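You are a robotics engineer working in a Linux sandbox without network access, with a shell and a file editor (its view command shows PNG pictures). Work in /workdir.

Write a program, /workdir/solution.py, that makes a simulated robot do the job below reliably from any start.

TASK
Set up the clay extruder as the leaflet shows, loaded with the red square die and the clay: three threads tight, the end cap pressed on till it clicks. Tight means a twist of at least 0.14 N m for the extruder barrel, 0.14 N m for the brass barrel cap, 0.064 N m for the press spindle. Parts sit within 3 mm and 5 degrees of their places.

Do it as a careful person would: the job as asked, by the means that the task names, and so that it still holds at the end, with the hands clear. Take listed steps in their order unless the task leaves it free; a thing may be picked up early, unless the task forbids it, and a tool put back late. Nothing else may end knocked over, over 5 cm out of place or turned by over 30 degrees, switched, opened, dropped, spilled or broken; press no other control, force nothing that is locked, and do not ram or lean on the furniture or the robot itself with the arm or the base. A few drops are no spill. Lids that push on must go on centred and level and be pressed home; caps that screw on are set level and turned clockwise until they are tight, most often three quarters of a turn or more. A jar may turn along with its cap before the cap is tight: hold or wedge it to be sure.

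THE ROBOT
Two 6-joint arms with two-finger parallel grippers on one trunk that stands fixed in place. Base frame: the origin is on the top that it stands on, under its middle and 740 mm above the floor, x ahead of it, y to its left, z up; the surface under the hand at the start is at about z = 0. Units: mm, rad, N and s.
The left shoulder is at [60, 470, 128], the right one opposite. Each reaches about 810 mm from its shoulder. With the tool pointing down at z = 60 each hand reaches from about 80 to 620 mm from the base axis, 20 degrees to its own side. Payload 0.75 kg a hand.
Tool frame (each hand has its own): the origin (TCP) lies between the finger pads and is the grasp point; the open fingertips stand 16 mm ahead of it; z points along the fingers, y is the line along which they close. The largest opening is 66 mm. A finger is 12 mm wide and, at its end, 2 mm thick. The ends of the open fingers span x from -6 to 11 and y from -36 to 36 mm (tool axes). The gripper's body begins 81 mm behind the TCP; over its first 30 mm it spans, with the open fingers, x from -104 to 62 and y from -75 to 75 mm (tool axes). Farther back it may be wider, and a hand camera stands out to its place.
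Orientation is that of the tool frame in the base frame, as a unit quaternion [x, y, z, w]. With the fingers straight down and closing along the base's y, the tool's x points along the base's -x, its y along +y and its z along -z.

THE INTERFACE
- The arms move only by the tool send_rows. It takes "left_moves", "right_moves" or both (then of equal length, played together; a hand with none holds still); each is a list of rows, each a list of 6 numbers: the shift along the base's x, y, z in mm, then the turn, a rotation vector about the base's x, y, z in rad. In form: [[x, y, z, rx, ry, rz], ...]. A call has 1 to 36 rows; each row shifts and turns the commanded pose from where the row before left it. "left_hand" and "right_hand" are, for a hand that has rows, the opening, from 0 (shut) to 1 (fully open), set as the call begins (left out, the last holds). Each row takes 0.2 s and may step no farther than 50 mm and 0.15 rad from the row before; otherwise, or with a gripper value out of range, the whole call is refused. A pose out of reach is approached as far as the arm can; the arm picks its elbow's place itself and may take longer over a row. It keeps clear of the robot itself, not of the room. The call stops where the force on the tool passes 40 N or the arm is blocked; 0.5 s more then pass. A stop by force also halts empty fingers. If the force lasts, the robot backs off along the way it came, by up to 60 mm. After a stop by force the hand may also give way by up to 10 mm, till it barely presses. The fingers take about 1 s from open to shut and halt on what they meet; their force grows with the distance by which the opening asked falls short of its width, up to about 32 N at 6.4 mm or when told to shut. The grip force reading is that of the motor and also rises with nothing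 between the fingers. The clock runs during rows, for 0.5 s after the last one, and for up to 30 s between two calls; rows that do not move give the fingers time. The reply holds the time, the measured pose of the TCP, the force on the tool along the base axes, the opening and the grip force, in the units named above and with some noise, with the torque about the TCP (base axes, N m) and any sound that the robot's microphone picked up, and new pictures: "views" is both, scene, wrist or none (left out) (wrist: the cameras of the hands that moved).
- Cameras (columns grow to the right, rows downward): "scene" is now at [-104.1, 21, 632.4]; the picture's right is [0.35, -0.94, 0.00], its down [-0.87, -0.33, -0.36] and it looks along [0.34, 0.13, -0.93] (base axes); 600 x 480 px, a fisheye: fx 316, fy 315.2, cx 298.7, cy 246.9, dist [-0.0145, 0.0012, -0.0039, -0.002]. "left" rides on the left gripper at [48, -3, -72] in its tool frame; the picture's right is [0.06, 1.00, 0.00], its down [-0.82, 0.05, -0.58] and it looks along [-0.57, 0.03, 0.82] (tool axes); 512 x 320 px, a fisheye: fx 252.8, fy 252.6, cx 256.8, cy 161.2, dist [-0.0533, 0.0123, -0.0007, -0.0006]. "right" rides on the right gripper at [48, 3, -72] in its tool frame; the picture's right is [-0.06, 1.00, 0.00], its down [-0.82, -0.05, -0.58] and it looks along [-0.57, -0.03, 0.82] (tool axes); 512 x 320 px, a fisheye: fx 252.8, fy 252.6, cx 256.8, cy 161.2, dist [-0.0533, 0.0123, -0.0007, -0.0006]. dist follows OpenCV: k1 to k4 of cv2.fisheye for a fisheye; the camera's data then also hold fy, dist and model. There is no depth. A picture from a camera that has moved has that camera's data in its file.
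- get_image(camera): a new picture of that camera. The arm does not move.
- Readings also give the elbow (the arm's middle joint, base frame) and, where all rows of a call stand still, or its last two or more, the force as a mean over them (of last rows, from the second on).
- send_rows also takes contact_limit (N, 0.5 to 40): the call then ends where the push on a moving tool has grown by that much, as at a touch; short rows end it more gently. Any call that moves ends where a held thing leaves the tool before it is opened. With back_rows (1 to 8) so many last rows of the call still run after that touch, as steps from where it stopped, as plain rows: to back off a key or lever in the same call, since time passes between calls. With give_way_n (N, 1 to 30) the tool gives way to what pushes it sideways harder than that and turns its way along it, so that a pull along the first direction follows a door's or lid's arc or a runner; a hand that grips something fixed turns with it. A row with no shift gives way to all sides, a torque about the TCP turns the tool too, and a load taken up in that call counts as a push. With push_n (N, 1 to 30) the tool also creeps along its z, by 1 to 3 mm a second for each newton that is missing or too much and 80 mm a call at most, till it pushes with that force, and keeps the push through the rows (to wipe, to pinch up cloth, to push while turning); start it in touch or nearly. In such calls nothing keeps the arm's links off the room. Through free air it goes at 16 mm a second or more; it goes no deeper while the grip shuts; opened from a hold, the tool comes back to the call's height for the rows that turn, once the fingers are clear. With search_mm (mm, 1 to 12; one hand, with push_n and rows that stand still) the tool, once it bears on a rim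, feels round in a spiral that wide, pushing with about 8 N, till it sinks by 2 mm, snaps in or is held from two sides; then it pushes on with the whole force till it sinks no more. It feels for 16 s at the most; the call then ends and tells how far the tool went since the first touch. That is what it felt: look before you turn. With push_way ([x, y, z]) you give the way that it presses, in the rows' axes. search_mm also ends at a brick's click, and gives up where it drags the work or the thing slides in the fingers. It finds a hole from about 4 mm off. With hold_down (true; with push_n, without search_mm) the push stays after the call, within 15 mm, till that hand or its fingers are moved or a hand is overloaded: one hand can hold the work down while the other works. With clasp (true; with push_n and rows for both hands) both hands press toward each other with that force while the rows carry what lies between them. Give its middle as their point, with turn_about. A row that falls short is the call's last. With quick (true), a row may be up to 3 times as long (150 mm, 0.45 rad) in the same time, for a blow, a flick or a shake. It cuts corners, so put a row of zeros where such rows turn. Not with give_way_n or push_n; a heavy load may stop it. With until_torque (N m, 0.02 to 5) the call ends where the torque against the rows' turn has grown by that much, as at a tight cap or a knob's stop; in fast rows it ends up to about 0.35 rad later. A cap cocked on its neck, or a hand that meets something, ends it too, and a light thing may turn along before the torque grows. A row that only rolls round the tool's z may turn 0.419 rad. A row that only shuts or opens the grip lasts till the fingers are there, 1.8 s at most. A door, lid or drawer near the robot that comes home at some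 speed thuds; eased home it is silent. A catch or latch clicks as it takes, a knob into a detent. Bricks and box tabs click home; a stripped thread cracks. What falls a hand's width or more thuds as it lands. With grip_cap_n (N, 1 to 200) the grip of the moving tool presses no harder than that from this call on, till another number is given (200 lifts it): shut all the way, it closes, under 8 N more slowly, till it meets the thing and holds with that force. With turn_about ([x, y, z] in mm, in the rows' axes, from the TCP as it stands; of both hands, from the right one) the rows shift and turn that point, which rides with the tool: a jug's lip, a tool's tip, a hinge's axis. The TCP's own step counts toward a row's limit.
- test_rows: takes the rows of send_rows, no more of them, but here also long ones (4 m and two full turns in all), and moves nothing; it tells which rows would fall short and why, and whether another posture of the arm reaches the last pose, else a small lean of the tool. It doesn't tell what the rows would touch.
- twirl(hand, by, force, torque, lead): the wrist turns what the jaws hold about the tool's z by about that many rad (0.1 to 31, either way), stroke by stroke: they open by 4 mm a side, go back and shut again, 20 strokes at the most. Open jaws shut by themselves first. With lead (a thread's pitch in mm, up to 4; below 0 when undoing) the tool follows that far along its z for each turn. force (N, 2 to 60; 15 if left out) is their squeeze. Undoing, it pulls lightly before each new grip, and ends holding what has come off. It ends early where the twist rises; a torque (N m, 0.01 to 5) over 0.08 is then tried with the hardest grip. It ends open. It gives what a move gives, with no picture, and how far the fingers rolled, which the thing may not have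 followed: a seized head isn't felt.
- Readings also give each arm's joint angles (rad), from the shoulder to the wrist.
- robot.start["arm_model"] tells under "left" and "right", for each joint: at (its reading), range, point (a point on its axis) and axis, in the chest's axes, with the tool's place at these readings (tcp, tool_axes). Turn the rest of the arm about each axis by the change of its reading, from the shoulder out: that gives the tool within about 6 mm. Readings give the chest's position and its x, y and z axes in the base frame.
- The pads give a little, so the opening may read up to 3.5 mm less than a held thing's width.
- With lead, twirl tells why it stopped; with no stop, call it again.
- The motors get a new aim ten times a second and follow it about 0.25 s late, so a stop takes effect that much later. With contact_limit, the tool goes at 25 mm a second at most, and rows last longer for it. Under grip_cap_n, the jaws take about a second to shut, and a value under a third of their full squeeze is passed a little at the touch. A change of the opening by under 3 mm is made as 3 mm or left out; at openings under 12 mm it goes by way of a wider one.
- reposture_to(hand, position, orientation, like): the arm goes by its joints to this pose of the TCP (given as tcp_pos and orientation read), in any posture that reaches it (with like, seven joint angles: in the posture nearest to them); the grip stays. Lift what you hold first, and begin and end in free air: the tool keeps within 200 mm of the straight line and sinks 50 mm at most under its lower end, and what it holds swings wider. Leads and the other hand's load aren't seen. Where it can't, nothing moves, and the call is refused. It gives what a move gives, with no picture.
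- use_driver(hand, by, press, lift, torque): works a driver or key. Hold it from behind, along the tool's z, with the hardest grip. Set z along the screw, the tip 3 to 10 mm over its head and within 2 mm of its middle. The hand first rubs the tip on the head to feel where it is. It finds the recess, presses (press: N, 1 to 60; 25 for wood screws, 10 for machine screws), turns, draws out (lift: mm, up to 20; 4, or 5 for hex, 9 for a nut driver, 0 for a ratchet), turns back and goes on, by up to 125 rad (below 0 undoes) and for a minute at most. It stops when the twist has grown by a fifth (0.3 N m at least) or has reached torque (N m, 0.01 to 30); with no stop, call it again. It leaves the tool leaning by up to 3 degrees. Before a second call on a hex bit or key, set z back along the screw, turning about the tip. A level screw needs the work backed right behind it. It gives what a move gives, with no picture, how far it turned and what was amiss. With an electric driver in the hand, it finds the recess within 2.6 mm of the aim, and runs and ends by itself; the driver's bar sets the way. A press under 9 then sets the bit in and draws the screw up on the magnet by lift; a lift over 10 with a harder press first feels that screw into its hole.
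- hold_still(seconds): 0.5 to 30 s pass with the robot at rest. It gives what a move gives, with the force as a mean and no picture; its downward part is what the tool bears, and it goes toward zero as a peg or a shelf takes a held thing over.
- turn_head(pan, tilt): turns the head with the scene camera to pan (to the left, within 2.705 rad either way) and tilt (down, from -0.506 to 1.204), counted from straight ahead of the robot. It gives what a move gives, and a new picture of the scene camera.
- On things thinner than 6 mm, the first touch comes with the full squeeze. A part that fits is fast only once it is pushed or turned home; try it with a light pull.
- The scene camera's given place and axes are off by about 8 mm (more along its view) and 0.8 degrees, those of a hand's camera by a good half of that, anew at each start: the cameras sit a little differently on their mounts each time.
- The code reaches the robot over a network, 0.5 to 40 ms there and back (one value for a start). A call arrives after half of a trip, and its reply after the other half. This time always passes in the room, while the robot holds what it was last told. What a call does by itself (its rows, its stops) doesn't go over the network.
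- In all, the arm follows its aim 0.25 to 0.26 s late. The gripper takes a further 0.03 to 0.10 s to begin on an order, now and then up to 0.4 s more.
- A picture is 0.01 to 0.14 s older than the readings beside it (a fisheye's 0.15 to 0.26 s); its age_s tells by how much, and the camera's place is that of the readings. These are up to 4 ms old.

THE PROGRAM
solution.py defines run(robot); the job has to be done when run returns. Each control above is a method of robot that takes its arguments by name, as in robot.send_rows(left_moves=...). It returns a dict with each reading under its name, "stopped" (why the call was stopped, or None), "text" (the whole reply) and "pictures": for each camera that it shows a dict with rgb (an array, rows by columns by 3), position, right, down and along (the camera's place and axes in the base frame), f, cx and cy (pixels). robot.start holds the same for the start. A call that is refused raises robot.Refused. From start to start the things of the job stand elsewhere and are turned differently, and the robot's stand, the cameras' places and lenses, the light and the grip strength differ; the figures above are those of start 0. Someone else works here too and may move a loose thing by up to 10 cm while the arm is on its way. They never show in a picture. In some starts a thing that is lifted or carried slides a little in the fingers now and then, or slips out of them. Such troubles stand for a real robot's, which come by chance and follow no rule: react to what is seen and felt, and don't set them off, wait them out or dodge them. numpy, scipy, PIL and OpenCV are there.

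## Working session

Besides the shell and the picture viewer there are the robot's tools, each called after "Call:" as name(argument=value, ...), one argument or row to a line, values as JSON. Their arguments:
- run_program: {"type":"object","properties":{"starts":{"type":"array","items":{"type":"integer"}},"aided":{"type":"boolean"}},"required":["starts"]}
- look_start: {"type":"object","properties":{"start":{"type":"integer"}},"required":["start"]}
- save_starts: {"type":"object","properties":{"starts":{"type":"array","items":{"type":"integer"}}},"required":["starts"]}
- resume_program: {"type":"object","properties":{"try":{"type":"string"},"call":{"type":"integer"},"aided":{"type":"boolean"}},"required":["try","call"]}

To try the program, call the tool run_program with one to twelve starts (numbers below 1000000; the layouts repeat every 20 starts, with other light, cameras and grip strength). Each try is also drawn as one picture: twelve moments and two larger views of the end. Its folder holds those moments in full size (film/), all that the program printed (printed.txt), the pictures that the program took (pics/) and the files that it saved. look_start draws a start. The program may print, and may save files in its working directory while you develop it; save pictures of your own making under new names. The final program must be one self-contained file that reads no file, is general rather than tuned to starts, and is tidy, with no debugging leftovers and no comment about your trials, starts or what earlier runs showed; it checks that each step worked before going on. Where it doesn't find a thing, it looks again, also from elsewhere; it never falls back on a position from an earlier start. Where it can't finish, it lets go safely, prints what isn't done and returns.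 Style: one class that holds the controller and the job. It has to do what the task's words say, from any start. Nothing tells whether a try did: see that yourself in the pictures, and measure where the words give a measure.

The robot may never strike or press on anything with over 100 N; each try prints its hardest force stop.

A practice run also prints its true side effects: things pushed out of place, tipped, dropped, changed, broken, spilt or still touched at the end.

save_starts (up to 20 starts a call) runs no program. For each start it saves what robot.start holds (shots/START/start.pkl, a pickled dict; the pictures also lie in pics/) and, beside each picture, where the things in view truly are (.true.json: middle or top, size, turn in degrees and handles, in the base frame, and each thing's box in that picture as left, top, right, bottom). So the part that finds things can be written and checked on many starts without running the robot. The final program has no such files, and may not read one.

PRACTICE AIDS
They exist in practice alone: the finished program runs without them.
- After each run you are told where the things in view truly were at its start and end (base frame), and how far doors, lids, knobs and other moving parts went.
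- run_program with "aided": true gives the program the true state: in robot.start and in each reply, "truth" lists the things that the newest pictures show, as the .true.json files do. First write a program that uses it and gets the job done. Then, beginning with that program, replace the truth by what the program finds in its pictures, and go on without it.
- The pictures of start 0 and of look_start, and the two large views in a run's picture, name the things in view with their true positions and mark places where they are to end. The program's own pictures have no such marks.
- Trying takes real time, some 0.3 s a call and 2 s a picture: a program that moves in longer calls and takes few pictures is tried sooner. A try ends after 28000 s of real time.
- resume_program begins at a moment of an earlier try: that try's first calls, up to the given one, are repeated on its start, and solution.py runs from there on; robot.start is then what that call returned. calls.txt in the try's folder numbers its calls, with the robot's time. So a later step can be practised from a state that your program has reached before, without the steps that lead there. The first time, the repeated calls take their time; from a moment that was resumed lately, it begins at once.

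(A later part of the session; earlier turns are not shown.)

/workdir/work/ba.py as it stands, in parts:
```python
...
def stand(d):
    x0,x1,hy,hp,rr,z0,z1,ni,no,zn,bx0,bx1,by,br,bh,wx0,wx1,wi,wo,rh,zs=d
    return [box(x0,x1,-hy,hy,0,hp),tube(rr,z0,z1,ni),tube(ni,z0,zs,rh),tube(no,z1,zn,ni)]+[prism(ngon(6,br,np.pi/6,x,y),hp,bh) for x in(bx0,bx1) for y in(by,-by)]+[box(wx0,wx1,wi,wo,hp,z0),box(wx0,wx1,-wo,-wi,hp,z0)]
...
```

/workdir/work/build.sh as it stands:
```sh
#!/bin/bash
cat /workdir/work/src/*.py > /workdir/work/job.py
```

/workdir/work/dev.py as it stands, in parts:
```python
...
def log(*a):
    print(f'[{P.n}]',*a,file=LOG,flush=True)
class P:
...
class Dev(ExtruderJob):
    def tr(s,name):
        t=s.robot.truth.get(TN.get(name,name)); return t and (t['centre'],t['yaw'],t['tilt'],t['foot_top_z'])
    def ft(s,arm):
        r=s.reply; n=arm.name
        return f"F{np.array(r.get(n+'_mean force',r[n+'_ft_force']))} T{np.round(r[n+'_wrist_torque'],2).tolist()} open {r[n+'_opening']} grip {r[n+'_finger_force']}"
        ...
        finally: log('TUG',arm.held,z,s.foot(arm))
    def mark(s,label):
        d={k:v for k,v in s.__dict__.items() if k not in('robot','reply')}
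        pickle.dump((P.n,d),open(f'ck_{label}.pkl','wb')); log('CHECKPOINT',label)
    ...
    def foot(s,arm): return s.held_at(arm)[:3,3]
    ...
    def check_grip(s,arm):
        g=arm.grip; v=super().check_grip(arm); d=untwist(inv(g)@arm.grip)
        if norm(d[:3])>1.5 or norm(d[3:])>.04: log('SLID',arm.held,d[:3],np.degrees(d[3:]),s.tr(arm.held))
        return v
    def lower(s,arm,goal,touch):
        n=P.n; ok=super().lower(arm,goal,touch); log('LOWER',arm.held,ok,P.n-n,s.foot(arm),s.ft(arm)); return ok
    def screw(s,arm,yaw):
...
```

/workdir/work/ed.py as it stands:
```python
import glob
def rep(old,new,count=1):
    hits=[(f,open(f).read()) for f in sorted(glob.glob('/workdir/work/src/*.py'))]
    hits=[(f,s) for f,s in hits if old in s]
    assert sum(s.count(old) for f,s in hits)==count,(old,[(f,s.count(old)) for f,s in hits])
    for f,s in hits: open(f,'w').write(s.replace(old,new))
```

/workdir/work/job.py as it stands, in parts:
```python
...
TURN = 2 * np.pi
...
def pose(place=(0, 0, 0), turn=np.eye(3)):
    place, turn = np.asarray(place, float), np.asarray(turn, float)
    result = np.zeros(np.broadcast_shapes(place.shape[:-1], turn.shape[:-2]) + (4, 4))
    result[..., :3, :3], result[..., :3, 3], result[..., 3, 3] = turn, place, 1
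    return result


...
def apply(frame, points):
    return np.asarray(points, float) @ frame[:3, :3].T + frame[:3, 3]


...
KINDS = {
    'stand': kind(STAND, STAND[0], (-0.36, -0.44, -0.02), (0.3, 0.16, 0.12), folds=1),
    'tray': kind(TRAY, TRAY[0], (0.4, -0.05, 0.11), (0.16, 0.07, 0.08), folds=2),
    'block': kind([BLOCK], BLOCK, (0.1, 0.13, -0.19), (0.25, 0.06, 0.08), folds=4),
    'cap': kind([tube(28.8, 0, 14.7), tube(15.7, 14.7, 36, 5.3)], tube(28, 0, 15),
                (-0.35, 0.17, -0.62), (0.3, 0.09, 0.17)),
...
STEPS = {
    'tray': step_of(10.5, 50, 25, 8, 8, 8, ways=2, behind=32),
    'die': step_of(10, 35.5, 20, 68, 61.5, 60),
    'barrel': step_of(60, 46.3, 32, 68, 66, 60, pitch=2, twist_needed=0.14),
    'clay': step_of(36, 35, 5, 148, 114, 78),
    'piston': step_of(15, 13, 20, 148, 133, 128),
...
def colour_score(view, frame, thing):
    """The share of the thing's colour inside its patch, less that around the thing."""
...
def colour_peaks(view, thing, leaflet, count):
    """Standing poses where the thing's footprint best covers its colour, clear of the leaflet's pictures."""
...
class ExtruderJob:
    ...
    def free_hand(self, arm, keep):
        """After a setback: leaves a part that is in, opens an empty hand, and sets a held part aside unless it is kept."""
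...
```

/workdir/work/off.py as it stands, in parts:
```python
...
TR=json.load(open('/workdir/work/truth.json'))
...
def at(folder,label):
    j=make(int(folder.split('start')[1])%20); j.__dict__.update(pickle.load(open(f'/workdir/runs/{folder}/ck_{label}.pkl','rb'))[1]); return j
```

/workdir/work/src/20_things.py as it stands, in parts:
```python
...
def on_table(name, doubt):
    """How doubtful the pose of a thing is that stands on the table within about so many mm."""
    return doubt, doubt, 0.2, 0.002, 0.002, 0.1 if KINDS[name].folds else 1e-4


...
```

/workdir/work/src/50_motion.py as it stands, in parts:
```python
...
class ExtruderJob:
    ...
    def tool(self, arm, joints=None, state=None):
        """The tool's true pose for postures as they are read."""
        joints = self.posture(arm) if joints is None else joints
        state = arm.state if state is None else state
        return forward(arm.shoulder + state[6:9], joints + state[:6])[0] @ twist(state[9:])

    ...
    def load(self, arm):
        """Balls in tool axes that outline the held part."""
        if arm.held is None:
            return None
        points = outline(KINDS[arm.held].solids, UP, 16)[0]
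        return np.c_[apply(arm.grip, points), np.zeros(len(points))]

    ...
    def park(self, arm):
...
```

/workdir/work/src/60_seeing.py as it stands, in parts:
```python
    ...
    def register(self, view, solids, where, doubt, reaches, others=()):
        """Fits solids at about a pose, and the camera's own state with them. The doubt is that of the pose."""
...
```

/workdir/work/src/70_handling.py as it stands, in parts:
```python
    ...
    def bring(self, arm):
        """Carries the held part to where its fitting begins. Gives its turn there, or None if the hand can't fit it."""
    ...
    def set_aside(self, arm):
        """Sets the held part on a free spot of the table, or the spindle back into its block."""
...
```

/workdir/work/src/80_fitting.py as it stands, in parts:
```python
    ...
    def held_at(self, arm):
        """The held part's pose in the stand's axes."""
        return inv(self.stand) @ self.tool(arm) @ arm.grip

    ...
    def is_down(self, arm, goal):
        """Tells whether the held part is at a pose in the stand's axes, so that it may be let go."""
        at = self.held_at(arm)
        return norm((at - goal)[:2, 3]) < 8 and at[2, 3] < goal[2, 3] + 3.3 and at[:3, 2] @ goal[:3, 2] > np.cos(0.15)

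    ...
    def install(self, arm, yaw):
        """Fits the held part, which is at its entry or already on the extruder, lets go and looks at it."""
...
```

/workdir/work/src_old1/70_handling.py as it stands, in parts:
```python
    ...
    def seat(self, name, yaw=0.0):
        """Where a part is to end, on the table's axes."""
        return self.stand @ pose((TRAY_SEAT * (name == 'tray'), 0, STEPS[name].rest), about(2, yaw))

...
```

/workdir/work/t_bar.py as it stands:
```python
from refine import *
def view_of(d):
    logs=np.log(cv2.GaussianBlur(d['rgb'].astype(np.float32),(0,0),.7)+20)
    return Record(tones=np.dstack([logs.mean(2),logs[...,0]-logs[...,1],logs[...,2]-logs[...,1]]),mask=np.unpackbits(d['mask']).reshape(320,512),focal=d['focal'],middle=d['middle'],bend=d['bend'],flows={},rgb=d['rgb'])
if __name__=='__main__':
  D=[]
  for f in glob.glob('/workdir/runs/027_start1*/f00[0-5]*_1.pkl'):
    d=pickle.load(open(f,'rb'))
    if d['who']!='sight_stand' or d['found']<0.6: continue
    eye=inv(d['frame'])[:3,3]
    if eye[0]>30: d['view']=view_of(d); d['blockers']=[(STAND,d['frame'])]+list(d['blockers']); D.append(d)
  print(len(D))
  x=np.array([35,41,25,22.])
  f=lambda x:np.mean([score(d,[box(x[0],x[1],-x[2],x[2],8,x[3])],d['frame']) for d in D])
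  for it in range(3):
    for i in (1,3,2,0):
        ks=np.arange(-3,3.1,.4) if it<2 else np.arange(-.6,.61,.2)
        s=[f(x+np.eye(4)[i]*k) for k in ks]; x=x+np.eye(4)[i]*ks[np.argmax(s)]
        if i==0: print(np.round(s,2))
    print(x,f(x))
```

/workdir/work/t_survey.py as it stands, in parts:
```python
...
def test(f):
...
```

```bash
cd /workdir/work; cat > e1.py <<'EOF'
from ed import rep
rep('''            seated = norm((at - seat)[:2, 3]) < 6 and at[2, 3] < seat[2, 3] + 2
            if name in self.wound or (seated and not STEPS[name].pitch):''','''            if name in self.wound or (self.is_down(arm, seat) and not STEPS[name].pitch):''',1)
rep('''        if arm is not None:
            self.install(arm, self.bring(arm))
        elif name not in self.places:''','''        if arm is not None:
            self.deliver(arm)
        elif name not in self.places:''',1)
rep('''            else:
                self.install(arm, self.bring(arm))

''','''            else:
                self.deliver(arm)

''',1)
rep('''    def advance(self, name):''','''    def deliver(self, arm):
        """Fits the held part, or sets it aside if the hand cannot fit it as it holds it."""
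        yaw = self.bring(arm)
        if yaw is None:
            self.set_aside(arm)
        else:
            self.install(arm, yaw)

    def advance(self, name):''',1)
rep('''        for arm in self.arms:
            for action in (lambda: self.free_hand(arm, keep=False), lambda: self.park(arm)):
                try:
                    action()
                except (RuntimeError, self.robot.Refused) as setback:
                    self.setback(setback)
''','''        for arm in self.arms:
            self.persist(lambda: self.free_hand(arm, keep=False))
            self.persist(lambda: self.park(arm))
''',1)
rep('''    def setback(self, setback):''','''    def persist(self, action):
        for _ in range(3):
            try:
                return action()
            except (RuntimeError, self.robot.Refused) as setback:
                self.setback(setback)

    def setback(self, setback):''',1)
rep('''        if name not in (*self.wound, *self.fastened):
            self.refuted''','''        if name not in self.fastened and self.wound.get(name, 0) < 0.9 * TURN:
            self.wound.pop(name, None)
            self.refuted''',1)
EOF
python e1.py
python - <<'EOF'
import re
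p='/workdir/work/dev.py'
s=open(p).read()
a=s.index('    G=[1.0]'); b=s.index('    def mark(s,label)')
s=s[:a]+s[b:]
s=s.replace('''    def lower(s,arm,goal,touch):
        n=P.n; ok=super().lower(arm,goal,touch); log('LOWER',arm.held,ok,P.n-n,s.foot(arm),s.ft(arm)); return ok''','''    def lower(s,arm,goal,rims):
        n=P.n; ok=super().lower(arm,goal,rims); at=s.held_at(arm)
        log('LOWER',arm.held,ok,P.n-n,s.foot(arm),'lean %.0f'%np.degrees(np.arccos(at[2,2])),s.ft(arm),s.tr(arm.held)); return ok''')
s=s.replace('''        if norm(d[:3])>1.5 or norm(d[3:])>.04: log('SLID',arm.held,d[:3],np.degrees(d[3:]),s.tr(arm.held))
        return v''','''        if norm(d[:3])>1.5 or norm(d[3:])>.04: log('SLID',arm.held,d[:3],np.degrees(d[3:]),s.tr(arm.held))
        t=s.tr(arm.held); W=s.tool(arm)@arm.grip
        if t: log(' GRIP',arm.held,'est-true',apply(W,(0,0,KINDS[arm.held].height/2))-t[0],'lean %.1f true %s'%(np.degrees(np.arccos(W[2,2])),t[2]),'at',s.foot(arm))
        return v''')
open(p,'w').write(s)
EOF
./build.sh; python -c "import job"; cat sm; cat t_survey.py; cat off.py
```

```text
#!/bin/bash
# sm run start... : short summary of logs
r=$1; shift
for s in "$@"; do echo == $s; grep -E "${P:-SETBACK|INSPECT|TOOK|SLID|LOWER|TIGHT|STOP|SOUND|Trace|NOTE}" /workdir/runs/${r}_start$s/log.txt | sed -E 's/ F\[[^]]*\] T\[[^]]*\]//; s/ stand \[.*//; s/; the commanded pose.*//; s/advance advance/adv/; s/ +/ /g' | cut -c1-${W:-170}; done
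from off import *
import glob,job
class R:
    def __init__(s,st,views): s.start=st; s.views=views
    def turn_head(s,pan,tilt): s.k=[0,.6,-.6].index(pan)%len(s.views); s.n=getattr(s,'n',0)+1; return s.views[s.k][0]
    def get_image(s,**k): return s.views[s.k][1]
class J(ExtruderJob):
    def seek(s,view,name):
        thing=KINDS[name]; t=s.T.get(TN.get(name,name))
        if t and s.stand is not None and DET:
            c=s.T['round die']['centre']; M=standing(c[0]+100,c[1]-200)@inv(s.stand)
            for peak in colour_peaks(view,thing,s.leaflet,4):
                r=s.register(view,thing.solids,peak,on_table(name,4),(4,3,2,2)); col=colour_score(view,r.frame,thing)
                print('D',s.s,name,int(norm((M@r.pose)[:2,3]-t['centre'][:2])<14),round(r.found,2),round(col,2),round(r.seen),(M@r.pose)[:2,3])
        return super().seek(view,name)
DET=len(sys.argv)>2
def test(f):
    s=int(f.split('start')[1].split('/')[0]); T=TR[str(s%20)]; d=pickle.load(open(f,'rb'))
    if 'scene.pkl' in f:
        st=pickle.load(open(f'/workdir/shots/{s}/start.pkl','rb')); st={**st,**{k:v for k,v in d.items() if k.startswith(('left_','right_'))}}; r=R(st,[(st,d)])
    else: r=R(*d)
    j=J(r); j.T=T; j.s=s; t0=time.time(); j.survey()
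    c=T['round die']['centre']; M=standing(c[0]+100,c[1]-200)@inv(j.stand)
    e={n:norm((M@w)[:2,3]-T[TN.get(n,n)]['centre'][:2]) for n,w in j.places.items()}
    print(s,f'{time.time()-t0:.0f}s pans',r.n,'missing',j.missing(),'bad',{n:(M@j.places[n])[:2,3] for n,x in e.items() if x>12},'max %.0f'%max(x for x in e.values() if x<=12),'leaf',(M@j.leaflet)[:2,3]-T['leaflet']['centre'][:2] if 'leaflet' in T else '',flush=True)
F=sorted(glob.glob('/workdir/runs/005*/scene.pkl')+glob.glob('/workdir/runs/025*/heads.pkl'))
if __name__=='__main__':
    for f in F[int(sys.argv[1])::2]: test(f)
import sys,pickle,json,time
from job import *
np.set_printoptions(precision=1,suppress=True,linewidth=220)
TN={'tray':'catch tray','block':'spindle block','cap':'brass barrel cap','wheel':'hand wheel','barrel':'extruder barrel','clay':'terracotta clay roll','die':'square die','spindle':'press spindle'}
TR=json.load(open('/workdir/work/truth.json'))
def make(s):
    st=pickle.load(open(f'/workdir/shots/{s}/start.pkl','rb'))
    j=ExtruderJob(Record(start=st)); T=TR[str(s)]
    c=T['round die']['centre']; j.stand=standing(c[0]+100,c[1]-200)
    for n in KINDS:
        t=T.get(TN.get(n,n))
        if t: j.places[n]=standing(t['centre'][0],t['centre'][1],6*(n=='spindle'),np.radians(t['yaw']+90*(n=='tray')))
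    t=T.get('leaflet')
    if t: j.leaflet=standing(t['centre'][0],t['centre'][1],0,np.radians(t['yaw']+90))
    for a in j.arms:
        j.reply=dict(j.reply); P=pose((300,400*a.side,240),pointing(-.3*a.side,0))
        j.reply[a.name+'_tcp_pos']=P[:3,3]; j.reply[a.name+'_orientation']=Rotation.from_matrix(P[:3,:3]).as_quat()
    return j
def at(folder,label):
    j=make(int(folder.split('start')[1])%20); j.__dict__.update(pickle.load(open(f'/workdir/runs/{folder}/ck_{label}.pkl','rb'))[1]); return j
```

```bash
cd /workdir/work; export OMP_NUM_THREADS=1 OPENBLAS_NUM_THREADS=1; (timeout 500 python t_survey.py 0 > s0.txt 2>&1 &) ; timeout 500 python t_survey.py 1 > s1.txt 2>&1; sleep 15; cat s0.txt s1.txt | cut -c1-150; cat t_fit.py
```

```text
0 8s pans 1 missing [] bad {} max 4 leaf [ 9.3 -1.4]
19 8s pans 1 missing [] bad {} max 7 leaf [-0.4 -6.4]
6 9s pans 1 missing [] bad {} max 8 leaf [-2.3 -3. ]
21 8s pans 1 missing [] bad {} max 3 leaf [-2.7 -2.4]
23 8s pans 1 missing [] bad {} max 3 leaf [ 0.9 -3.4]
27 8s pans 1 missing [] bad {} max 10 leaf [11.3  2.1]
30 9s pans 1 missing [] bad {} max 6 leaf [2.1 3. ]
32 9s pans 3 missing [] bad {} max 5 leaf [ 6.1 -3.6]
35 8s pans 1 missing [] bad {} max 6 leaf [9.4 7.7]
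13 8s pans 1 missing [] bad {'clay': array([412.6, 468.8])} max 6 leaf [-5.8 -5.2]
4 8s pans 1 missing [] bad {} max 8 leaf [ 11.4 -22.7]
8 8s pans 1 missing [] bad {} max 4 leaf [-0.  -1.2]
22 8s pans 1 missing [] bad {} max 5 leaf 
25 8s pans 1 missing [] bad {} max 4 leaf [ 9.  -1.5]
29 8s pans 1 missing [] bad {} max 4 leaf [4.2 3.1]
31 10s pans 3 missing ['triangle die'] bad {} max 3 leaf [1.6 1.2]
34 8s pans 1 missing [] bad {} max 4 leaf [10.4  3.9]
37 8s pans 1 missing [] bad {} max 3 leaf [-3.6 -1. ]
import pickle,sys,time,job,job_old2
from job import *
from t_bar import view_of
S=pickle.load(open('set.pkl','rb'))
def trial(k,d,rng,f):
    v=d.setdefault('view',None) or view_of(d); d['view']=v; T=d['frame']; sol=KINDS[k[0]].solids
    if k[1]=='hand':
        M=inv(nominal_mount(0))@pose(PINCH); G=inv(M)@T
        e=np.array([2,.4,4,.01,.07,.03])*rng.uniform(-1.5,1.5,6); G=twist(e)@G
        place=lambda s:M@twist(s)@G; sd=[2.5,.7,3,.02,.1,.04]; R=(6,4,3,2,2)
    else:
        sd=on_table(k[0],8); e=np.array(sd)*rng.uniform(-1,1,6)*[1,1,1,1,1,.7]; G=T@twist(e); place=lambda s:G@twist(s); R=(4,3,2,2)
    r=f(v,sol,place,np.zeros(6),np.diag(sd)**2,R,d['blockers']); x=untwist(inv(T)@place(r.state))
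    return norm(x[:2]),abs(x[2]),np.degrees(norm(x[3:5])),r.found
def test(f,keys,n=2):
    t0=time.time(); out=[]
    for k in keys:
        rng=np.random.default_rng(0); E=np.array([trial(k,d,rng,f) for d in S[k] for _ in range(n)])
        out.append(f"{k[0][:4]}/{k[1][0]} {((E[:,0]>1.3)|(E[:,1]>2)|(E[:,2]>3)).sum()}")
    print(' '.join(out),'t %.0f'%(time.time()-t0),flush=True)
if __name__=='__main__':
    keys=[k for k in sorted(S) if k[1]=='hand']+[('tray','table'),('piston','table'),('end cap','table'),('barrel','table')]
    for c in sys.argv[1:]:
        print(c,end=': ')
        if c=='old': test(job_old2.fit,keys)
        else: job.LEV,job.TOP,job.AGAIN=eval(c); test(job.fit,keys)
```

```bash
cd /workdir/work; export OMP_NUM_THREADS=1 OPENBLAS_NUM_THREADS=1; cat > t1.py <<'EOF'
import sys; sys.argv=['x','0','1']
from t_survey import *
import t_survey
class J2(ExtruderJob):
    def seek(s,view,name):
        if name=='clay':
            thing=KINDS[name]
            for peak in colour_peaks(view,thing,s.leaflet,4):
                r=s.register(view,thing.solids,peak,on_table(name,4),(4,3,2,2)); col=colour_score(view,r.frame,thing)
                print(name,round(r.found,2),round(col,2),r.pose[:2,3],s.stand[:2,3])
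        return super().seek(view,name)
t_survey.J=J2
f=[f for f in F if 'start13/' in f][0]; test(f); print(TR['13']['terracotta clay roll']['centre'],{k:v['centre'] for k,v in TR['13'].items()})
d=pickle.load(open(f,'rb')); cv2.imwrite('a.png',cv2.resize(d['pictures']['scene']['rgb'][:,:,::-1],None,fx=1.5,fy=1.5))
EOF
python t1.py
```

```text
clay 0.94 0.55 [420.6 477.5] [303.9  89.9]
clay 0.95 0.52 [411.3 471.4] [303.9  89.9]
clay 0.56 0.11 [390.6 454.8] [303.9  89.9]
clay 0.54 0.41 [440.2 493.9] [303.9  89.9]
13 8s pans 1 missing [] bad {'clay': array([412.6, 468.8])} max 6 leaf [-5.8 -5.2]
[403.0, 461.0, 25.0] {'catch tray': [201.0, 178.0, 9.0], 'square die': [338.0, 277.0, 9.0], 'terracotta clay roll': [403.0, 461.0, 25.0], 'piston': [110.0, 263.0, 16.0], 'hand wheel': [239.0, -273.0, 7.0], 'extruder barrel': [301.0, 371.0, 44.0], 'brass barrel cap': [107.0, -174.0, 18.0], 'press spindle': [345.0, -29.0, 51.0], 'end cap': [285.0, -104.0, 8.0], 'spindle block': [345.0, -29.0, 16.0], 'round die': [200.0, 280.0, 9.0], 'leaflet': [566.0, 76.0, 133.0], 'triangle die': [200.0, 420.0, 9.0]}
```

View /workdir/work/a.png

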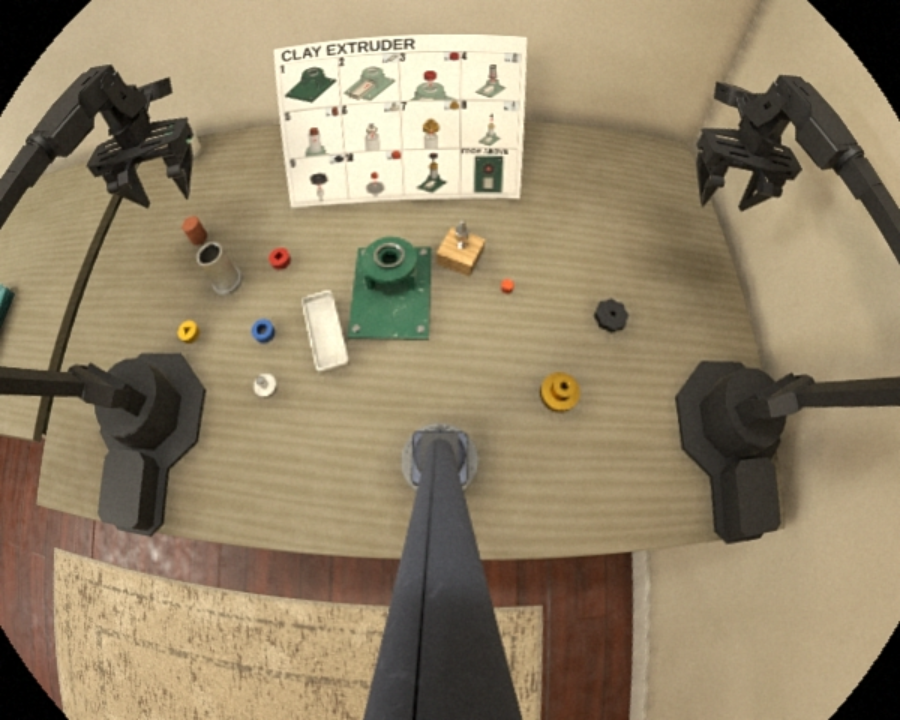

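Call:
run_program(
  starts=[113,114,115,103,108,110,102,105,107,109,111,101],
  aided=true,
)

```text
start 113: the program ran to its end; ended at 977 s after 501 calls; force stops 0; side effects: none; picture: runs/031_start113/film.png
truly, at the start (base frame, mm): catch tray middle [201.0, 178.0, 9.0], turned -71.0 degrees; square die middle [338.0, 277.0, 9.0], turned -174.0 degrees; terracotta clay roll middle [403.0, 461.0, 25.0], turned -6.0 degrees; piston middle [110.0, 263.0, 16.0], turned -22.0 degrees; hand wheel middle [239.0, -273.0, 7.0], turned 18.0 degrees; extruder barrel middle [301.0, 371.0, 44.0], turned 155.0 degrees; brass barrel cap middle [107.0, -174.0, 18.0], turned 24.0 degrees; press spindle middle [345.0, -29.0, 51.0], turned -114.0 degrees; end cap middle [285.0, -104.0, 8.0], turned -154.0 degrees; spindle block middle [345.0, -29.0, 16.0], turned -114.0 degrees; round die middle [200.0, 280.0, 9.0], turned -90.0 degrees; leaflet middle [566.0, 76.0, 133.0], turned -87.0 degrees; triangle die middle [200.0, 420.0, 9.0], turned -90.0 degrees
truly, at the end (base frame, mm): catch tray middle [270.0, 79.0, 17.0], turned 90.0 degrees; hand wheel middle [300.0, 80.0, 235.0], turned -69.0 degrees; extruder barrel middle [300.0, 80.0, 104.0], turned -167.0 degrees; brass barrel cap middle [300.0, 80.0, 157.0], turned 118.0 degrees; press spindle middle [300.0, 80.0, 207.0], turned -71.0 degrees; end cap middle [300.0, 80.0, 250.0], turned -149.0 degrees; triangle die middle [200.0, 420.0, 9.0], turned -90.0 degrees; round die middle [200.0, 280.0, 9.0], turned -90.0 degrees; leaflet middle [566.0, 76.0, 133.0], turned -87.0 degrees; spindle block middle [345.0, -30.0, 16.0], turned -114.0 degrees
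The extruder is set up.

start 114: the program ran to its end; ended at 1105 s after 550 calls; force stops 0; side effects: none; picture: runs/031_start114/film.png
truly, at the start (base frame, mm): catch tray middle [427.0, 250.0, 9.0], turned -118.0 degrees; square die middle [309.0, 288.0, 9.0], turned 111.0 degrees; terracotta clay roll middle [88.0, 303.0, 25.0], turned -44.0 degrees; piston middle [132.0, 144.0, 16.0], turned -58.0 degrees; hand wheel middle [278.0, -322.0, 7.0], turned -15.0 degrees; extruder barrel middle [467.0, 75.0, 44.0], turned -144.0 degrees; brass barrel cap middle [433.0, -257.0, 18.0], turned 149.0 degrees; press spindle middle [400.0, -46.0, 51.0], turned -97.0 degrees; end cap middle [315.0, -8.0, 8.0], turned 141.0 degrees; spindle block middle [400.0, -46.0, 16.0], turned -97.0 degrees; round die middle [250.0, 280.0, 9.0], turned -90.0 degrees; leaflet middle [630.0, 66.0, 133.0], turned -93.0 degrees; triangle die middle [250.0, 420.0, 9.0], turned -90.0 degrees
truly, at the end (base frame, mm): catch tray middle [320.0, 79.0, 17.0], turned -90.0 degrees; hand wheel middle [350.0, 80.0, 235.0], turned 76.0 degrees; extruder barrel middle [350.0, 80.0, 104.0], turned -78.0 degrees; brass barrel cap middle [350.0, 80.0, 157.0], turned -36.0 degrees; press spindle middle [350.0, 80.0, 207.0], turned -44.0 degrees; end cap middle [350.0, 80.0, 250.0], turned 73.0 degrees; triangle die middle [250.0, 420.0, 9.0], turned -90.0 degrees; round die middle [250.0, 280.0, 9.0], turned -90.0 degrees; spindle block middle [400.0, -46.0, 16.0], turned -97.0 degrees
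The extruder is set up.

start 115: the program ran to its end; ended at 1056 s after 529 calls; force stops 0; side effects: none; picture: runs/031_start115/film.png
truly, at the start (base frame, mm): catch tray middle [378.0, 391.0, 9.0], turned 99.0 degrees; square die middle [232.0, -94.0, 9.0], turned 53.0 degrees; terracotta clay roll middle [268.0, 257.0, 25.0], turned -159.0 degrees; piston middle [382.0, 109.0, 16.0], turned 4.0 degrees; hand wheel middle [253.0, -252.0, 7.0], turned -5.0 degrees; extruder barrel middle [-24.0, 122.0, 44.0], turned -60.0 degrees; brass barrel cap middle [278.0, 150.0, 18.0], turned -42.0 degrees; press spindle middle [372.0, -97.0, 51.0], turned -87.0 degrees; end cap middle [146.0, -39.0, 8.0], turned 58.0 degrees; spindle block middle [372.0, -97.0, 16.0], turned -87.0 degrees; leaflet middle [560.0, 61.0, 133.0], turned -91.0 degrees; triangle die middle [200.0, 370.0, 9.0], turned -90.0 degrees; round die middle [200.0, 230.0, 9.0], turned -90.0 degrees; celadon glaze jar middle [660.0, 530.0, 43.0], turned -110.0 degrees
truly, at the end (base frame, mm): catch tray middle [270.0, 29.0, 17.0], turned 90.0 degrees; hand wheel middle [300.0, 30.0, 235.0], turned -30.0 degrees; extruder barrel middle [300.0, 30.0, 104.0], turned 91.0 degrees; brass barrel cap middle [300.0, 30.0, 157.0], turned 19.0 degrees; press spindle middle [300.0, 30.0, 207.0], turned -32.0 degrees; end cap middle [300.0, 30.0, 250.0], turned 61.0 degrees; triangle die middle [200.0, 370.0, 9.0], turned -90.0 degrees; round die middle [200.0, 230.0, 9.0], turned -90.0 degrees; spindle block middle [372.0, -97.0, 16.0], turned -87.0 degrees; celadon glaze jar middle [660.0, 530.0, 43.0], turned -110.0 degrees
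The extruder is set up.

start 103: the program ran to its end; ended at 1241 s after 652 calls; force stops 0; side effects: none; picture: runs/031_start103/film.png
truly, at the start (base frame, mm): catch tray middle [188.0, 175.0, 9.0], turned 18.0 degrees; square die middle [391.0, 212.0, 9.0], turned -61.0 degrees; terracotta clay roll middle [454.0, 61.0, 25.0], turned 78.0 degrees; piston middle [169.0, -58.0, 16.0], turned 50.0 degrees; hand wheel middle [490.0, -275.0, 7.0], turned -99.0 degrees; extruder barrel middle [454.0, 408.0, 44.0], turned 38.0 degrees; brass barrel cap middle [141.0, -322.0, 18.0], turned -40.0 degrees; press spindle middle [400.0, -35.0, 51.0], turned -120.0 degrees; end cap middle [436.0, -165.0, 8.0], turned -2.0 degrees; spindle block middle [400.0, -35.0, 16.0], turned -120.0 degrees; leaflet middle [639.0, 129.0, 133.0], turned -88.0 degrees; round die middle [250.0, 280.0, 9.0], turned -90.0 degrees; triangle die middle [250.0, 420.0, 9.0], turned -90.0 degrees
truly, at the end (base frame, mm): catch tray middle [320.0, 80.0, 17.0], turned 90.0 degrees; hand wheel middle [350.0, 80.0, 235.0], turned -19.0 degrees; extruder barrel middle [350.0, 80.0, 104.0], turned 64.0 degrees; brass barrel cap middle [350.0, 80.0, 157.0], turned 85.0 degrees; press spindle middle [350.0, 80.0, 207.0], turned -75.0 degrees; end cap middle [350.0, 80.0, 250.0], turned 35.0 degrees; triangle die middle [250.0, 420.0, 9.0], turned -90.0 degrees; round die middle [250.0, 280.0, 9.0], turned -90.0 degrees; spindle block middle [400.0, -36.0, 16.0], turned -120.0 degrees
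The extruder is set up.

start 108: the program ran to its end; ended at 1146 s after 607 calls; force stops 0; side effects: none; picture: runs/031_start108/film.png
truly, at the start (base frame, mm): catch tray middle [271.0, 225.0, 9.0], turned -16.0 degrees; square die middle [112.0, 350.0, 9.0], turned -125.0 degrees; terracotta clay roll middle [34.0, 114.0, 25.0], turned -25.0 degrees; piston middle [107.0, 203.0, 16.0], turned -167.0 degrees; hand wheel middle [117.0, -265.0, 7.0], turned 73.0 degrees; extruder barrel middle [308.0, 449.0, 44.0], turned -176.0 degrees; brass barrel cap middle [347.0, -136.0, 18.0], turned 127.0 degrees; press spindle middle [231.0, -104.0, 51.0], turned -90.0 degrees; end cap middle [51.0, -104.0, 8.0], turned -13.0 degrees; leaflet middle [526.0, 94.0, 133.0], turned -86.0 degrees; spindle block middle [231.0, -104.0, 16.0], turned -90.0 degrees; round die middle [150.0, 280.0, 9.0], turned -90.0 degrees; triangle die middle [150.0, 420.0, 9.0], turned -90.0 degrees
truly, at the end (base frame, mm): catch tray middle [220.0, 79.0, 17.0], turned 90.0 degrees; hand wheel middle [117.0, -265.0, 7.0], turned 73.0 degrees; extruder barrel middle [250.0, 80.0, 104.0], turned -165.0 degrees; brass barrel cap middle [250.0, 80.0, 157.0], turned -173.0 degrees; press spindle middle [250.0, 80.0, 207.0], turned -22.0 degrees; end cap middle [51.0, -104.0, 8.0], turned -13.0 degrees; triangle die middle [150.0, 420.0, 9.0], turned -90.0 degrees; round die middle [150.0, 280.0, 9.0], turned -90.0 degrees; spindle block middle [231.0, -104.0, 16.0], turned -90.0 degrees; celadon glaze jar middle [610.0, 580.0, 43.0], turned -110.0 degrees; leaflet middle [526.0, 94.0, 133.0], turned -86.0 degrees
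Not done: wheel, end cap.

start 110: the program ran to its end; ended at 2140 s after 1018 calls; force stops 0; side effects: none; picture: runs/031_start110/film.png
truly, at the start (base frame, mm): catch tray middle [433.0, -44.0, 9.0], turned 164.0 degrees; square die middle [160.0, 245.0, 9.0], turned -97.0 degrees; terracotta clay roll middle [437.0, 242.0, 25.0], turned 41.0 degrees; piston middle [452.0, 115.0, 16.0], turned 172.0 degrees; hand wheel middle [118.0, -123.0, 7.0], turned 128.0 degrees; extruder barrel middle [298.0, 159.0, 44.0], turned -73.0 degrees; brass barrel cap middle [415.0, -299.0, 18.0], turned 70.0 degrees; press spindle middle [290.0, -155.0, 51.0], turned -77.0 degrees; end cap middle [167.0, -21.0, 8.0], turned -100.0 degrees; spindle block middle [290.0, -155.0, 16.0], turned -77.0 degrees; round die middle [250.0, 230.0, 9.0], turned -90.0 degrees; triangle die middle [250.0, 370.0, 9.0], turned -90.0 degrees; leaflet middle [662.0, 25.0, 133.0], turned -89.0 degrees
truly, at the end (base frame, mm): catch tray middle [320.0, 31.0, 17.0], turned 90.0 degrees; terracotta clay roll middle [351.0, 30.0, 103.0], turned 21.0 degrees; piston middle [452.0, 115.0, 16.0], turned 172.0 degrees; hand wheel middle [118.0, -123.0, 7.0], turned 128.0 degrees; extruder barrel middle [350.0, 30.0, 104.0], turned -3.0 degrees; brass barrel cap middle [415.0, -299.0, 18.0], turned 70.0 degrees; press spindle middle [290.0, -155.0, 51.0], turned -77.0 degrees; end cap middle [178.0, -71.0, 8.0], turned -113.0 degrees; triangle die middle [250.0, 370.0, 9.0], turned -90.0 degrees; round die middle [250.0, 230.0, 9.0], turned -90.0 degrees; spindle block middle [290.0, -155.0, 16.0], turned -77.0 degrees
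Not done: clay, piston, cap, spindle, wheel, end cap.

start 102: the program ran to its end; ended at 1769 s after 893 calls; force stops 0; side effects: none; picture: runs/031_start102/film.png
truly, at the start (base frame, mm): catch tray middle [206.0, -172.0, 9.0], turned -8.0 degrees; square die middle [271.0, 28.0, 9.0], turned 152.0 degrees; terracotta clay roll middle [454.0, 225.0, 25.0], turned 162.0 degrees; piston middle [68.0, -163.0, 16.0], turned -148.0 degrees; hand wheel middle [336.0, -472.0, 7.0], turned 95.0 degrees; extruder barrel middle [322.0, 112.0, 44.0], turned -39.0 degrees; brass barrel cap middle [343.0, -271.0, 18.0], turned 112.0 degrees; press spindle middle [308.0, -177.0, 51.0], turned -67.0 degrees; end cap middle [482.0, -386.0, 8.0], turned -137.0 degrees; spindle block middle [308.0, -177.0, 16.0], turned -67.0 degrees; triangle die middle [250.0, 270.0, 9.0], turned -90.0 degrees; celadon glaze jar middle [710.0, 430.0, 43.0], turned -110.0 degrees; round die middle [250.0, 130.0, 9.0], turned -90.0 degrees
truly, at the end (base frame, mm): catch tray middle [320.0, -69.0, 17.0], turned -90.0 degrees; terracotta clay roll middle [351.0, -70.0, 103.0], turned 132.0 degrees; piston middle [68.0, -163.0, 16.0], turned -148.0 degrees; hand wheel middle [336.0, -472.0, 7.0], turned 95.0 degrees; extruder barrel middle [350.0, -70.0, 104.0], turned 7.0 degrees; brass barrel cap middle [343.0, -271.0, 18.0], turned 112.0 degrees; press spindle middle [308.0, -177.0, 51.0], turned -67.0 degrees; end cap middle [482.0, -386.0, 8.0], turned -137.0 degrees; triangle die middle [250.0, 270.0, 9.0], turned -90.0 degrees; spindle block middle [308.0, -177.0, 16.0], turned -67.0 degrees; round die middle [250.0, 130.0, 9.0], turned -90.0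 degrees
Not done: clay, piston, cap, spindle, wheel, end cap.

start 105: the program ran to its end; ended at 1327 s after 699 calls; force stops 0; side effects: none; picture: runs/031_start105/film.png
truly, at the start (base frame, mm): catch tray middle [397.0, 242.0, 9.0], turned -27.0 degrees; square die middle [171.0, -46.0, 9.0], turned 99.0 degrees; terracotta clay roll middle [341.0, 54.0, 25.0], turned 77.0 degrees; piston middle [233.0, -316.0, 16.0], turned 40.0 degrees; hand wheel middle [274.0, -409.0, 7.0], turned -162.0 degrees; extruder barrel middle [442.0, -84.0, 44.0], turned 119.0 degrees; brass barrel cap middle [156.0, -170.0, 18.0], turned -123.0 degrees; press spindle middle [337.0, -193.0, 51.0], turned -64.0 degrees; end cap middle [456.0, 47.0, 8.0], turned -168.0 degrees; spindle block middle [337.0, -193.0, 16.0], turned -64.0 degrees; round die middle [250.0, 130.0, 9.0], turned -90.0 degrees; triangle die middle [250.0, 270.0, 9.0], turned -90.0 degrees; leaflet middle [626.0, 39.0, 133.0], turned -99.0 degrees
truly, at the end (base frame, mm): catch tray middle [320.0, -69.0, 17.0], turned 90.0 degrees; hand wheel middle [350.0, -70.0, 235.0], turned -137.0 degrees; extruder barrel middle [350.0, -70.0, 104.0], turned -165.0 degrees; brass barrel cap middle [350.0, -70.0, 157.0], turned -62.0 degrees; press spindle middle [350.0, -70.0, 207.0], turned -13.0 degrees; end cap middle [350.0, -70.0, 250.0], turned 141.0 degrees; triangle die middle [250.0, 270.0, 9.0], turned -90.0 degrees; spindle block middle [337.0, -193.0, 16.0], turned -64.0 degrees; round die middle [250.0, 130.0, 9.0], turned -90.0 degrees
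The extruder is set up.

start 107: the program ran to its end; ended at 1085 s after 568 calls; force stops 0; side effects: none; picture: runs/031_start107/film.png
truly, at the start (base frame, mm): catch tray middle [174.0, 62.0, 9.0], turned -178.0 degrees; square die middle [403.0, 356.0, 9.0], turned 36.0 degrees; terracotta clay roll middle [397.0, 125.0, 25.0], turned -157.0 degrees; piston middle [186.0, -129.0, 16.0], turned -165.0 degrees; hand wheel middle [456.0, -395.0, 7.0], turned 28.0 degrees; extruder barrel middle [314.0, 100.0, 44.0], turned -104.0 degrees; brass barrel cap middle [59.0, -165.0, 18.0], turned -163.0 degrees; press spindle middle [396.0, -166.0, 51.0], turned -88.0 degrees; end cap middle [288.0, -199.0, 8.0], turned -21.0 degrees; round die middle [250.0, 180.0, 9.0], turned -90.0 degrees; spindle block middle [396.0, -166.0, 16.0], turned -88.0 degrees; leaflet middle [584.0, -104.0, 133.0], turned -86.0 degrees; triangle die middle [250.0, 320.0, 9.0], turned -90.0 degrees
truly, at the end (base frame, mm): catch tray middle [320.0, -21.0, 17.0], turned -90.0 degrees; terracotta clay roll middle [349.0, -19.0, 103.0], turned -173.0 degrees; piston middle [350.0, -20.0, 144.0], turned 178.0 degrees; hand wheel middle [350.0, -20.0, 235.0], turned 74.0 degrees; extruder barrel middle [350.0, -20.0, 104.0], turned -88.0 degrees; brass barrel cap middle [350.0, -20.0, 157.0], turned -170.0 degrees; press spindle middle [350.0, -20.0, 207.0], turned -47.0 degrees; end cap middle [350.0, -20.0, 250.0], turned -39.0 degrees; triangle die middle [250.0, 320.0, 9.0], turned -90.0 degrees; round die middle [250.0, 180.0, 9.0], turned -90.0 degrees; spindle block middle [396.0, -166.0, 16.0], turned -88.0 degrees; leaflet middle [584.0,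 -104.0, 133.0], turned -86.0 degrees
The extruder is set up.

start 109: the program ran to its end; ended at 1984 s after 989 calls; force stops 0; side effects: none; picture: runs/031_start109/film.png
truly, at the start (base frame, mm): catch tray middle [359.0, 196.0, 9.0], turned -113.0 degrees; square die middle [255.0, 424.0, 9.0], turned 168.0 degrees; terracotta clay roll middle [114.0, 295.0, 25.0], turned 95.0 degrees; piston middle [136.0, 184.0, 16.0], turned 70.0 degrees; hand wheel middle [335.0, -240.0, 7.0], turned 127.0 degrees; extruder barrel middle [405.0, -74.0, 44.0], turned 157.0 degrees; brass barrel cap middle [112.0, 46.0, 18.0], turned 95.0 degrees; press spindle middle [237.0, -155.0, 51.0], turned -110.0 degrees; end cap middle [232.0, -228.0, 8.0], turned -55.0 degrees; spindle block middle [237.0, -155.0, 16.0], turned -110.0 degrees; round die middle [200.0, 230.0, 9.0], turned -90.0 degrees; triangle die middle [200.0, 370.0, 9.0], turned -90.0 degrees; leaflet middle [577.0, -66.0, 133.0], turned -93.0 degrees
truly, at the end (base frame, mm): catch tray middle [269.0, 29.0, 17.0], turned -90.0 degrees; terracotta clay roll middle [300.0, 29.0, 103.0], turned 110.0 degrees; piston middle [136.0, 184.0, 16.0], turned 70.0 degrees; hand wheel middle [335.0, -240.0, 7.0], turned 127.0 degrees; extruder barrel middle [300.0, 30.0, 104.0], turned -144.0 degrees; brass barrel cap middle [298.0, 327.0, 18.0], turned 139.0 degrees; press spindle middle [237.0, -155.0, 51.0], turned -110.0 degrees; end cap middle [232.0, -228.0, 8.0], turned -55.0 degrees; triangle die middle [200.0, 370.0, 9.0], turned -90.0 degrees; round die middle [200.0, 230.0, 9.0], turned -90.0 degrees; spindle block middle [237.0, -155.0, 16.0], turned -110.0 degrees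; celadon glaze jar middle [660.0, 530.0, 43.0], turned -110.0 degrees
Not done: clay, piston, cap, spindle, wheel, end cap.

start 111: the program ran to its end; ended at 735 s after 397 calls; force stops 0; side effects: none; picture: runs/031_start111/film.png
truly, at the start (base frame, mm): catch tray middle [353.0, 241.0, 9.0], turned 28.0 degrees; square die middle [-24.0, 240.0, 9.0], turned 99.0 degrees; terracotta clay roll middle [246.0, 207.0, 25.0], turned 28.0 degrees; piston middle [104.0, -8.0, 16.0], turned -1.0 degrees; hand wheel middle [253.0, -281.0, 7.0], turned 177.0 degrees; extruder barrel middle [363.0, 75.0, 44.0], turned 175.0 degrees; brass barrel cap middle [97.0, -231.0, 18.0], turned -121.0 degrees; press spindle middle [302.0, -98.0, 51.0], turned -102.0 degrees; end cap middle [278.0, -12.0, 8.0], turned 173.0 degrees; spindle block middle [302.0, -98.0, 16.0], turned -102.0 degrees; leaflet middle [530.0, 61.0, 133.0], turned -88.0 degrees; round die middle [150.0, 280.0, 9.0], turned -90.0 degrees; triangle die middle [150.0, 420.0, 9.0], turned -90.0 degrees
truly, at the end (base frame, mm): catch tray middle [220.0, 79.0, 17.0], turned 90.0 degrees; piston middle [250.0, 80.0, 144.0], turned 10.0 degrees; hand wheel middle [253.0, -281.0, 7.0], turned 177.0 degrees; extruder barrel middle [250.0, 80.0, 104.0], turned -123.0 degrees; brass barrel cap middle [97.0, -231.0, 18.0], turned -121.0 degrees; press spindle middle [302.0, -98.0, 51.0], turned -102.0 degrees; end cap middle [278.0, -12.0, 8.0], turned 173.0 degrees; triangle die middle [150.0, 420.0, 9.0], turned -90.0 degrees; round die middle [150.0, 280.0, 9.0], turned -90.0 degrees; spindle block middle [302.0, -98.0, 16.0], turned -102.0 degrees; celadon glaze jar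 middle [610.0, 580.0, 43.0], turned -110.0 degrees
Not done: cap, spindle, wheel, end cap.

start 101: the program ran to its end; ended at 1089 s after 569 calls; force stops 0; side effects: none; picture: runs/031_start101/film.png
truly, at the start (base frame, mm): catch tray middle [144.0, 117.0, 9.0], turned 73.0 degrees; square die middle [208.0, -134.0, 9.0], turned -69.0 degrees; terracotta clay roll middle [415.0, 202.0, 25.0], turned -61.0 degrees; piston middle [442.0, 137.0, 16.0], turned 45.0 degrees; hand wheel middle [484.0, -289.0, 7.0], turned 161.0 degrees; extruder barrel middle [341.0, 272.0, 44.0], turned 76.0 degrees; brass barrel cap middle [147.0, -333.0, 18.0], turned 125.0 degrees; press spindle middle [445.0, -102.0, 51.0], turned -84.0 degrees; end cap middle [126.0, -131.0, 8.0], turned -121.0 degrees; round die middle [250.0, 180.0, 9.0], turned -90.0 degrees; spindle block middle [445.0, -102.0, 16.0], turned -84.0 degrees; leaflet middle [626.0, 91.0, 133.0], turned -91.0 degrees; triangle die middle [250.0, 320.0, 9.0], turned -90.0 degrees
truly, at the end (base frame, mm): catch tray middle [320.0, -20.0, 17.0], turned 90.0 degrees; piston middle [350.0, -19.0, 144.0], turned 17.0 degrees; hand wheel middle [350.0, -20.0, 235.0], turned -179.0 degrees; extruder barrel middle [350.0, -20.0, 104.0], turned 76.0 degrees; brass barrel cap middle [350.0, -20.0, 157.0], turned 168.0 degrees; press spindle middle [350.0, -20.0, 207.0], turned -60.0 degrees; end cap middle [350.0, -20.0, 250.0], turned -126.0 degrees; triangle die middle [250.0, 320.0, 9.0], turned -90.0 degrees; round die middle [250.0, 180.0, 9.0], turned -90.0 degrees; spindle block middle [445.0, -103.0, 16.0], turned -84.0 degrees
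The extruder is set up.
```

```bash
cd /workdir/work; for s in 113 114 115 103 108 110 102 105 107 109 111 101; do echo == $s; grep -E "SETBACK|STOP|Trace" ../runs/031_start$s/log.txt | sed -E 's/; the commanded pose.*//; s/advance advance/adv/; s/ +/ /g' | cut -c1-130 | awk '{k=$0; sub(/^\[[0-9]+\] /,"",k); if(k!=p) print; else n++; p=k} END{if(n) print "(+"n" repeats)"}' | head -8; done
```

```text
== 113
== 114
== 115
[79] SETBACK the die is not where it was < adv pick take take examine
== 103
[77] SETBACK the die is not where it was < adv pick take take examine
[293] STOP send_rows stopped in row 6 (right hand): the held thing left the tool
[293] SETBACK the right arm was stopped: stopped in row 6 (right hand): the held thing left the tool
[599] SETBACK the end cap does not go down < adv set_aside
== 108
[458] STOP send_rows stopped in row 19 (right hand): the arm was blocked (upper arm on something outside)
[458] SETBACK the right arm was stopped: stopped in row 19 (right hand): the arm was blocked (upper arm on something outside)
[469] STOP send_rows stopped in row 19 (right hand): the arm was blocked (upper arm on something outside)
[469] SETBACK the right arm was stopped: stopped in row 19 (right hand): the arm was blocked (upper arm on something outside)
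[480] STOP send_rows stopped in row 19 (right hand): the arm was blocked (upper arm on something outside)
[480] SETBACK the right arm was stopped: stopped in row 19 (right hand): the arm was blocked (upper arm on something outside)
[491] STOP send_rows stopped in row 18 (right hand): the arm was blocked (upper arm on something outside)
[491] SETBACK the right arm was stopped: stopped in row 18 (right hand): the arm was blocked (upper arm on something outside)
== 110
[86] STOP send_rows stopped in row 6 (right hand): the held thing left the tool
[86] SETBACK the right arm was stopped: stopped in row 6 (right hand): the held thing left the tool
[285] SETBACK the clay is not seen on the extruder < adv deliver install inspect
[341] SETBACK the clay is not seen on the extruder < adv inspect
(+12 repeats)
== 102
[238] SETBACK the clay is not seen on the extruder < adv deliver install inspect
[288] SETBACK the clay is not seen on the extruder < adv inspect
(+12 repeats)
== 105
[99] SETBACK the tray is not seen on the extruder < adv deliver install inspect
[115] SETBACK the tray is not where it was < adv pick take take examine
[580] SETBACK the wheel is not where it was < adv pick take take examine
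== 107
== 109
[282] SETBACK the clay is not seen on the extruder < adv deliver install inspect
[336] SETBACK the clay is not seen on the extruder < adv inspect
(+12 repeats)
== 111
[248] STOP send_rows stopped in row 25 (right hand): the arm was blocked (upper arm on something outside)
[248] SETBACK the right arm was stopped: stopped in row 25 (right hand): the arm was blocked (upper arm on something outside)
[259] STOP send_rows stopped in row 25 (right hand): the arm was blocked (upper arm on something outside)
[259] SETBACK the right arm was stopped: stopped in row 25 (right hand): the arm was blocked (upper arm on something outside)
[270] STOP send_rows stopped in row 25 (right hand): the arm was blocked (upper arm on something outside)
[270] SETBACK the right arm was stopped: stopped in row 25 (right hand): the arm was blocked (upper arm on something outside)
[281] STOP send_rows stopped in row 25 (right hand): the arm was blocked (upper arm on something outside)
[281] SETBACK the right arm was stopped: stopped in row 25 (right hand): the arm was blocked (upper arm on something outside)
== 101
[248] SETBACK the fingers did not close on the piston < adv pick take take close_on
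```

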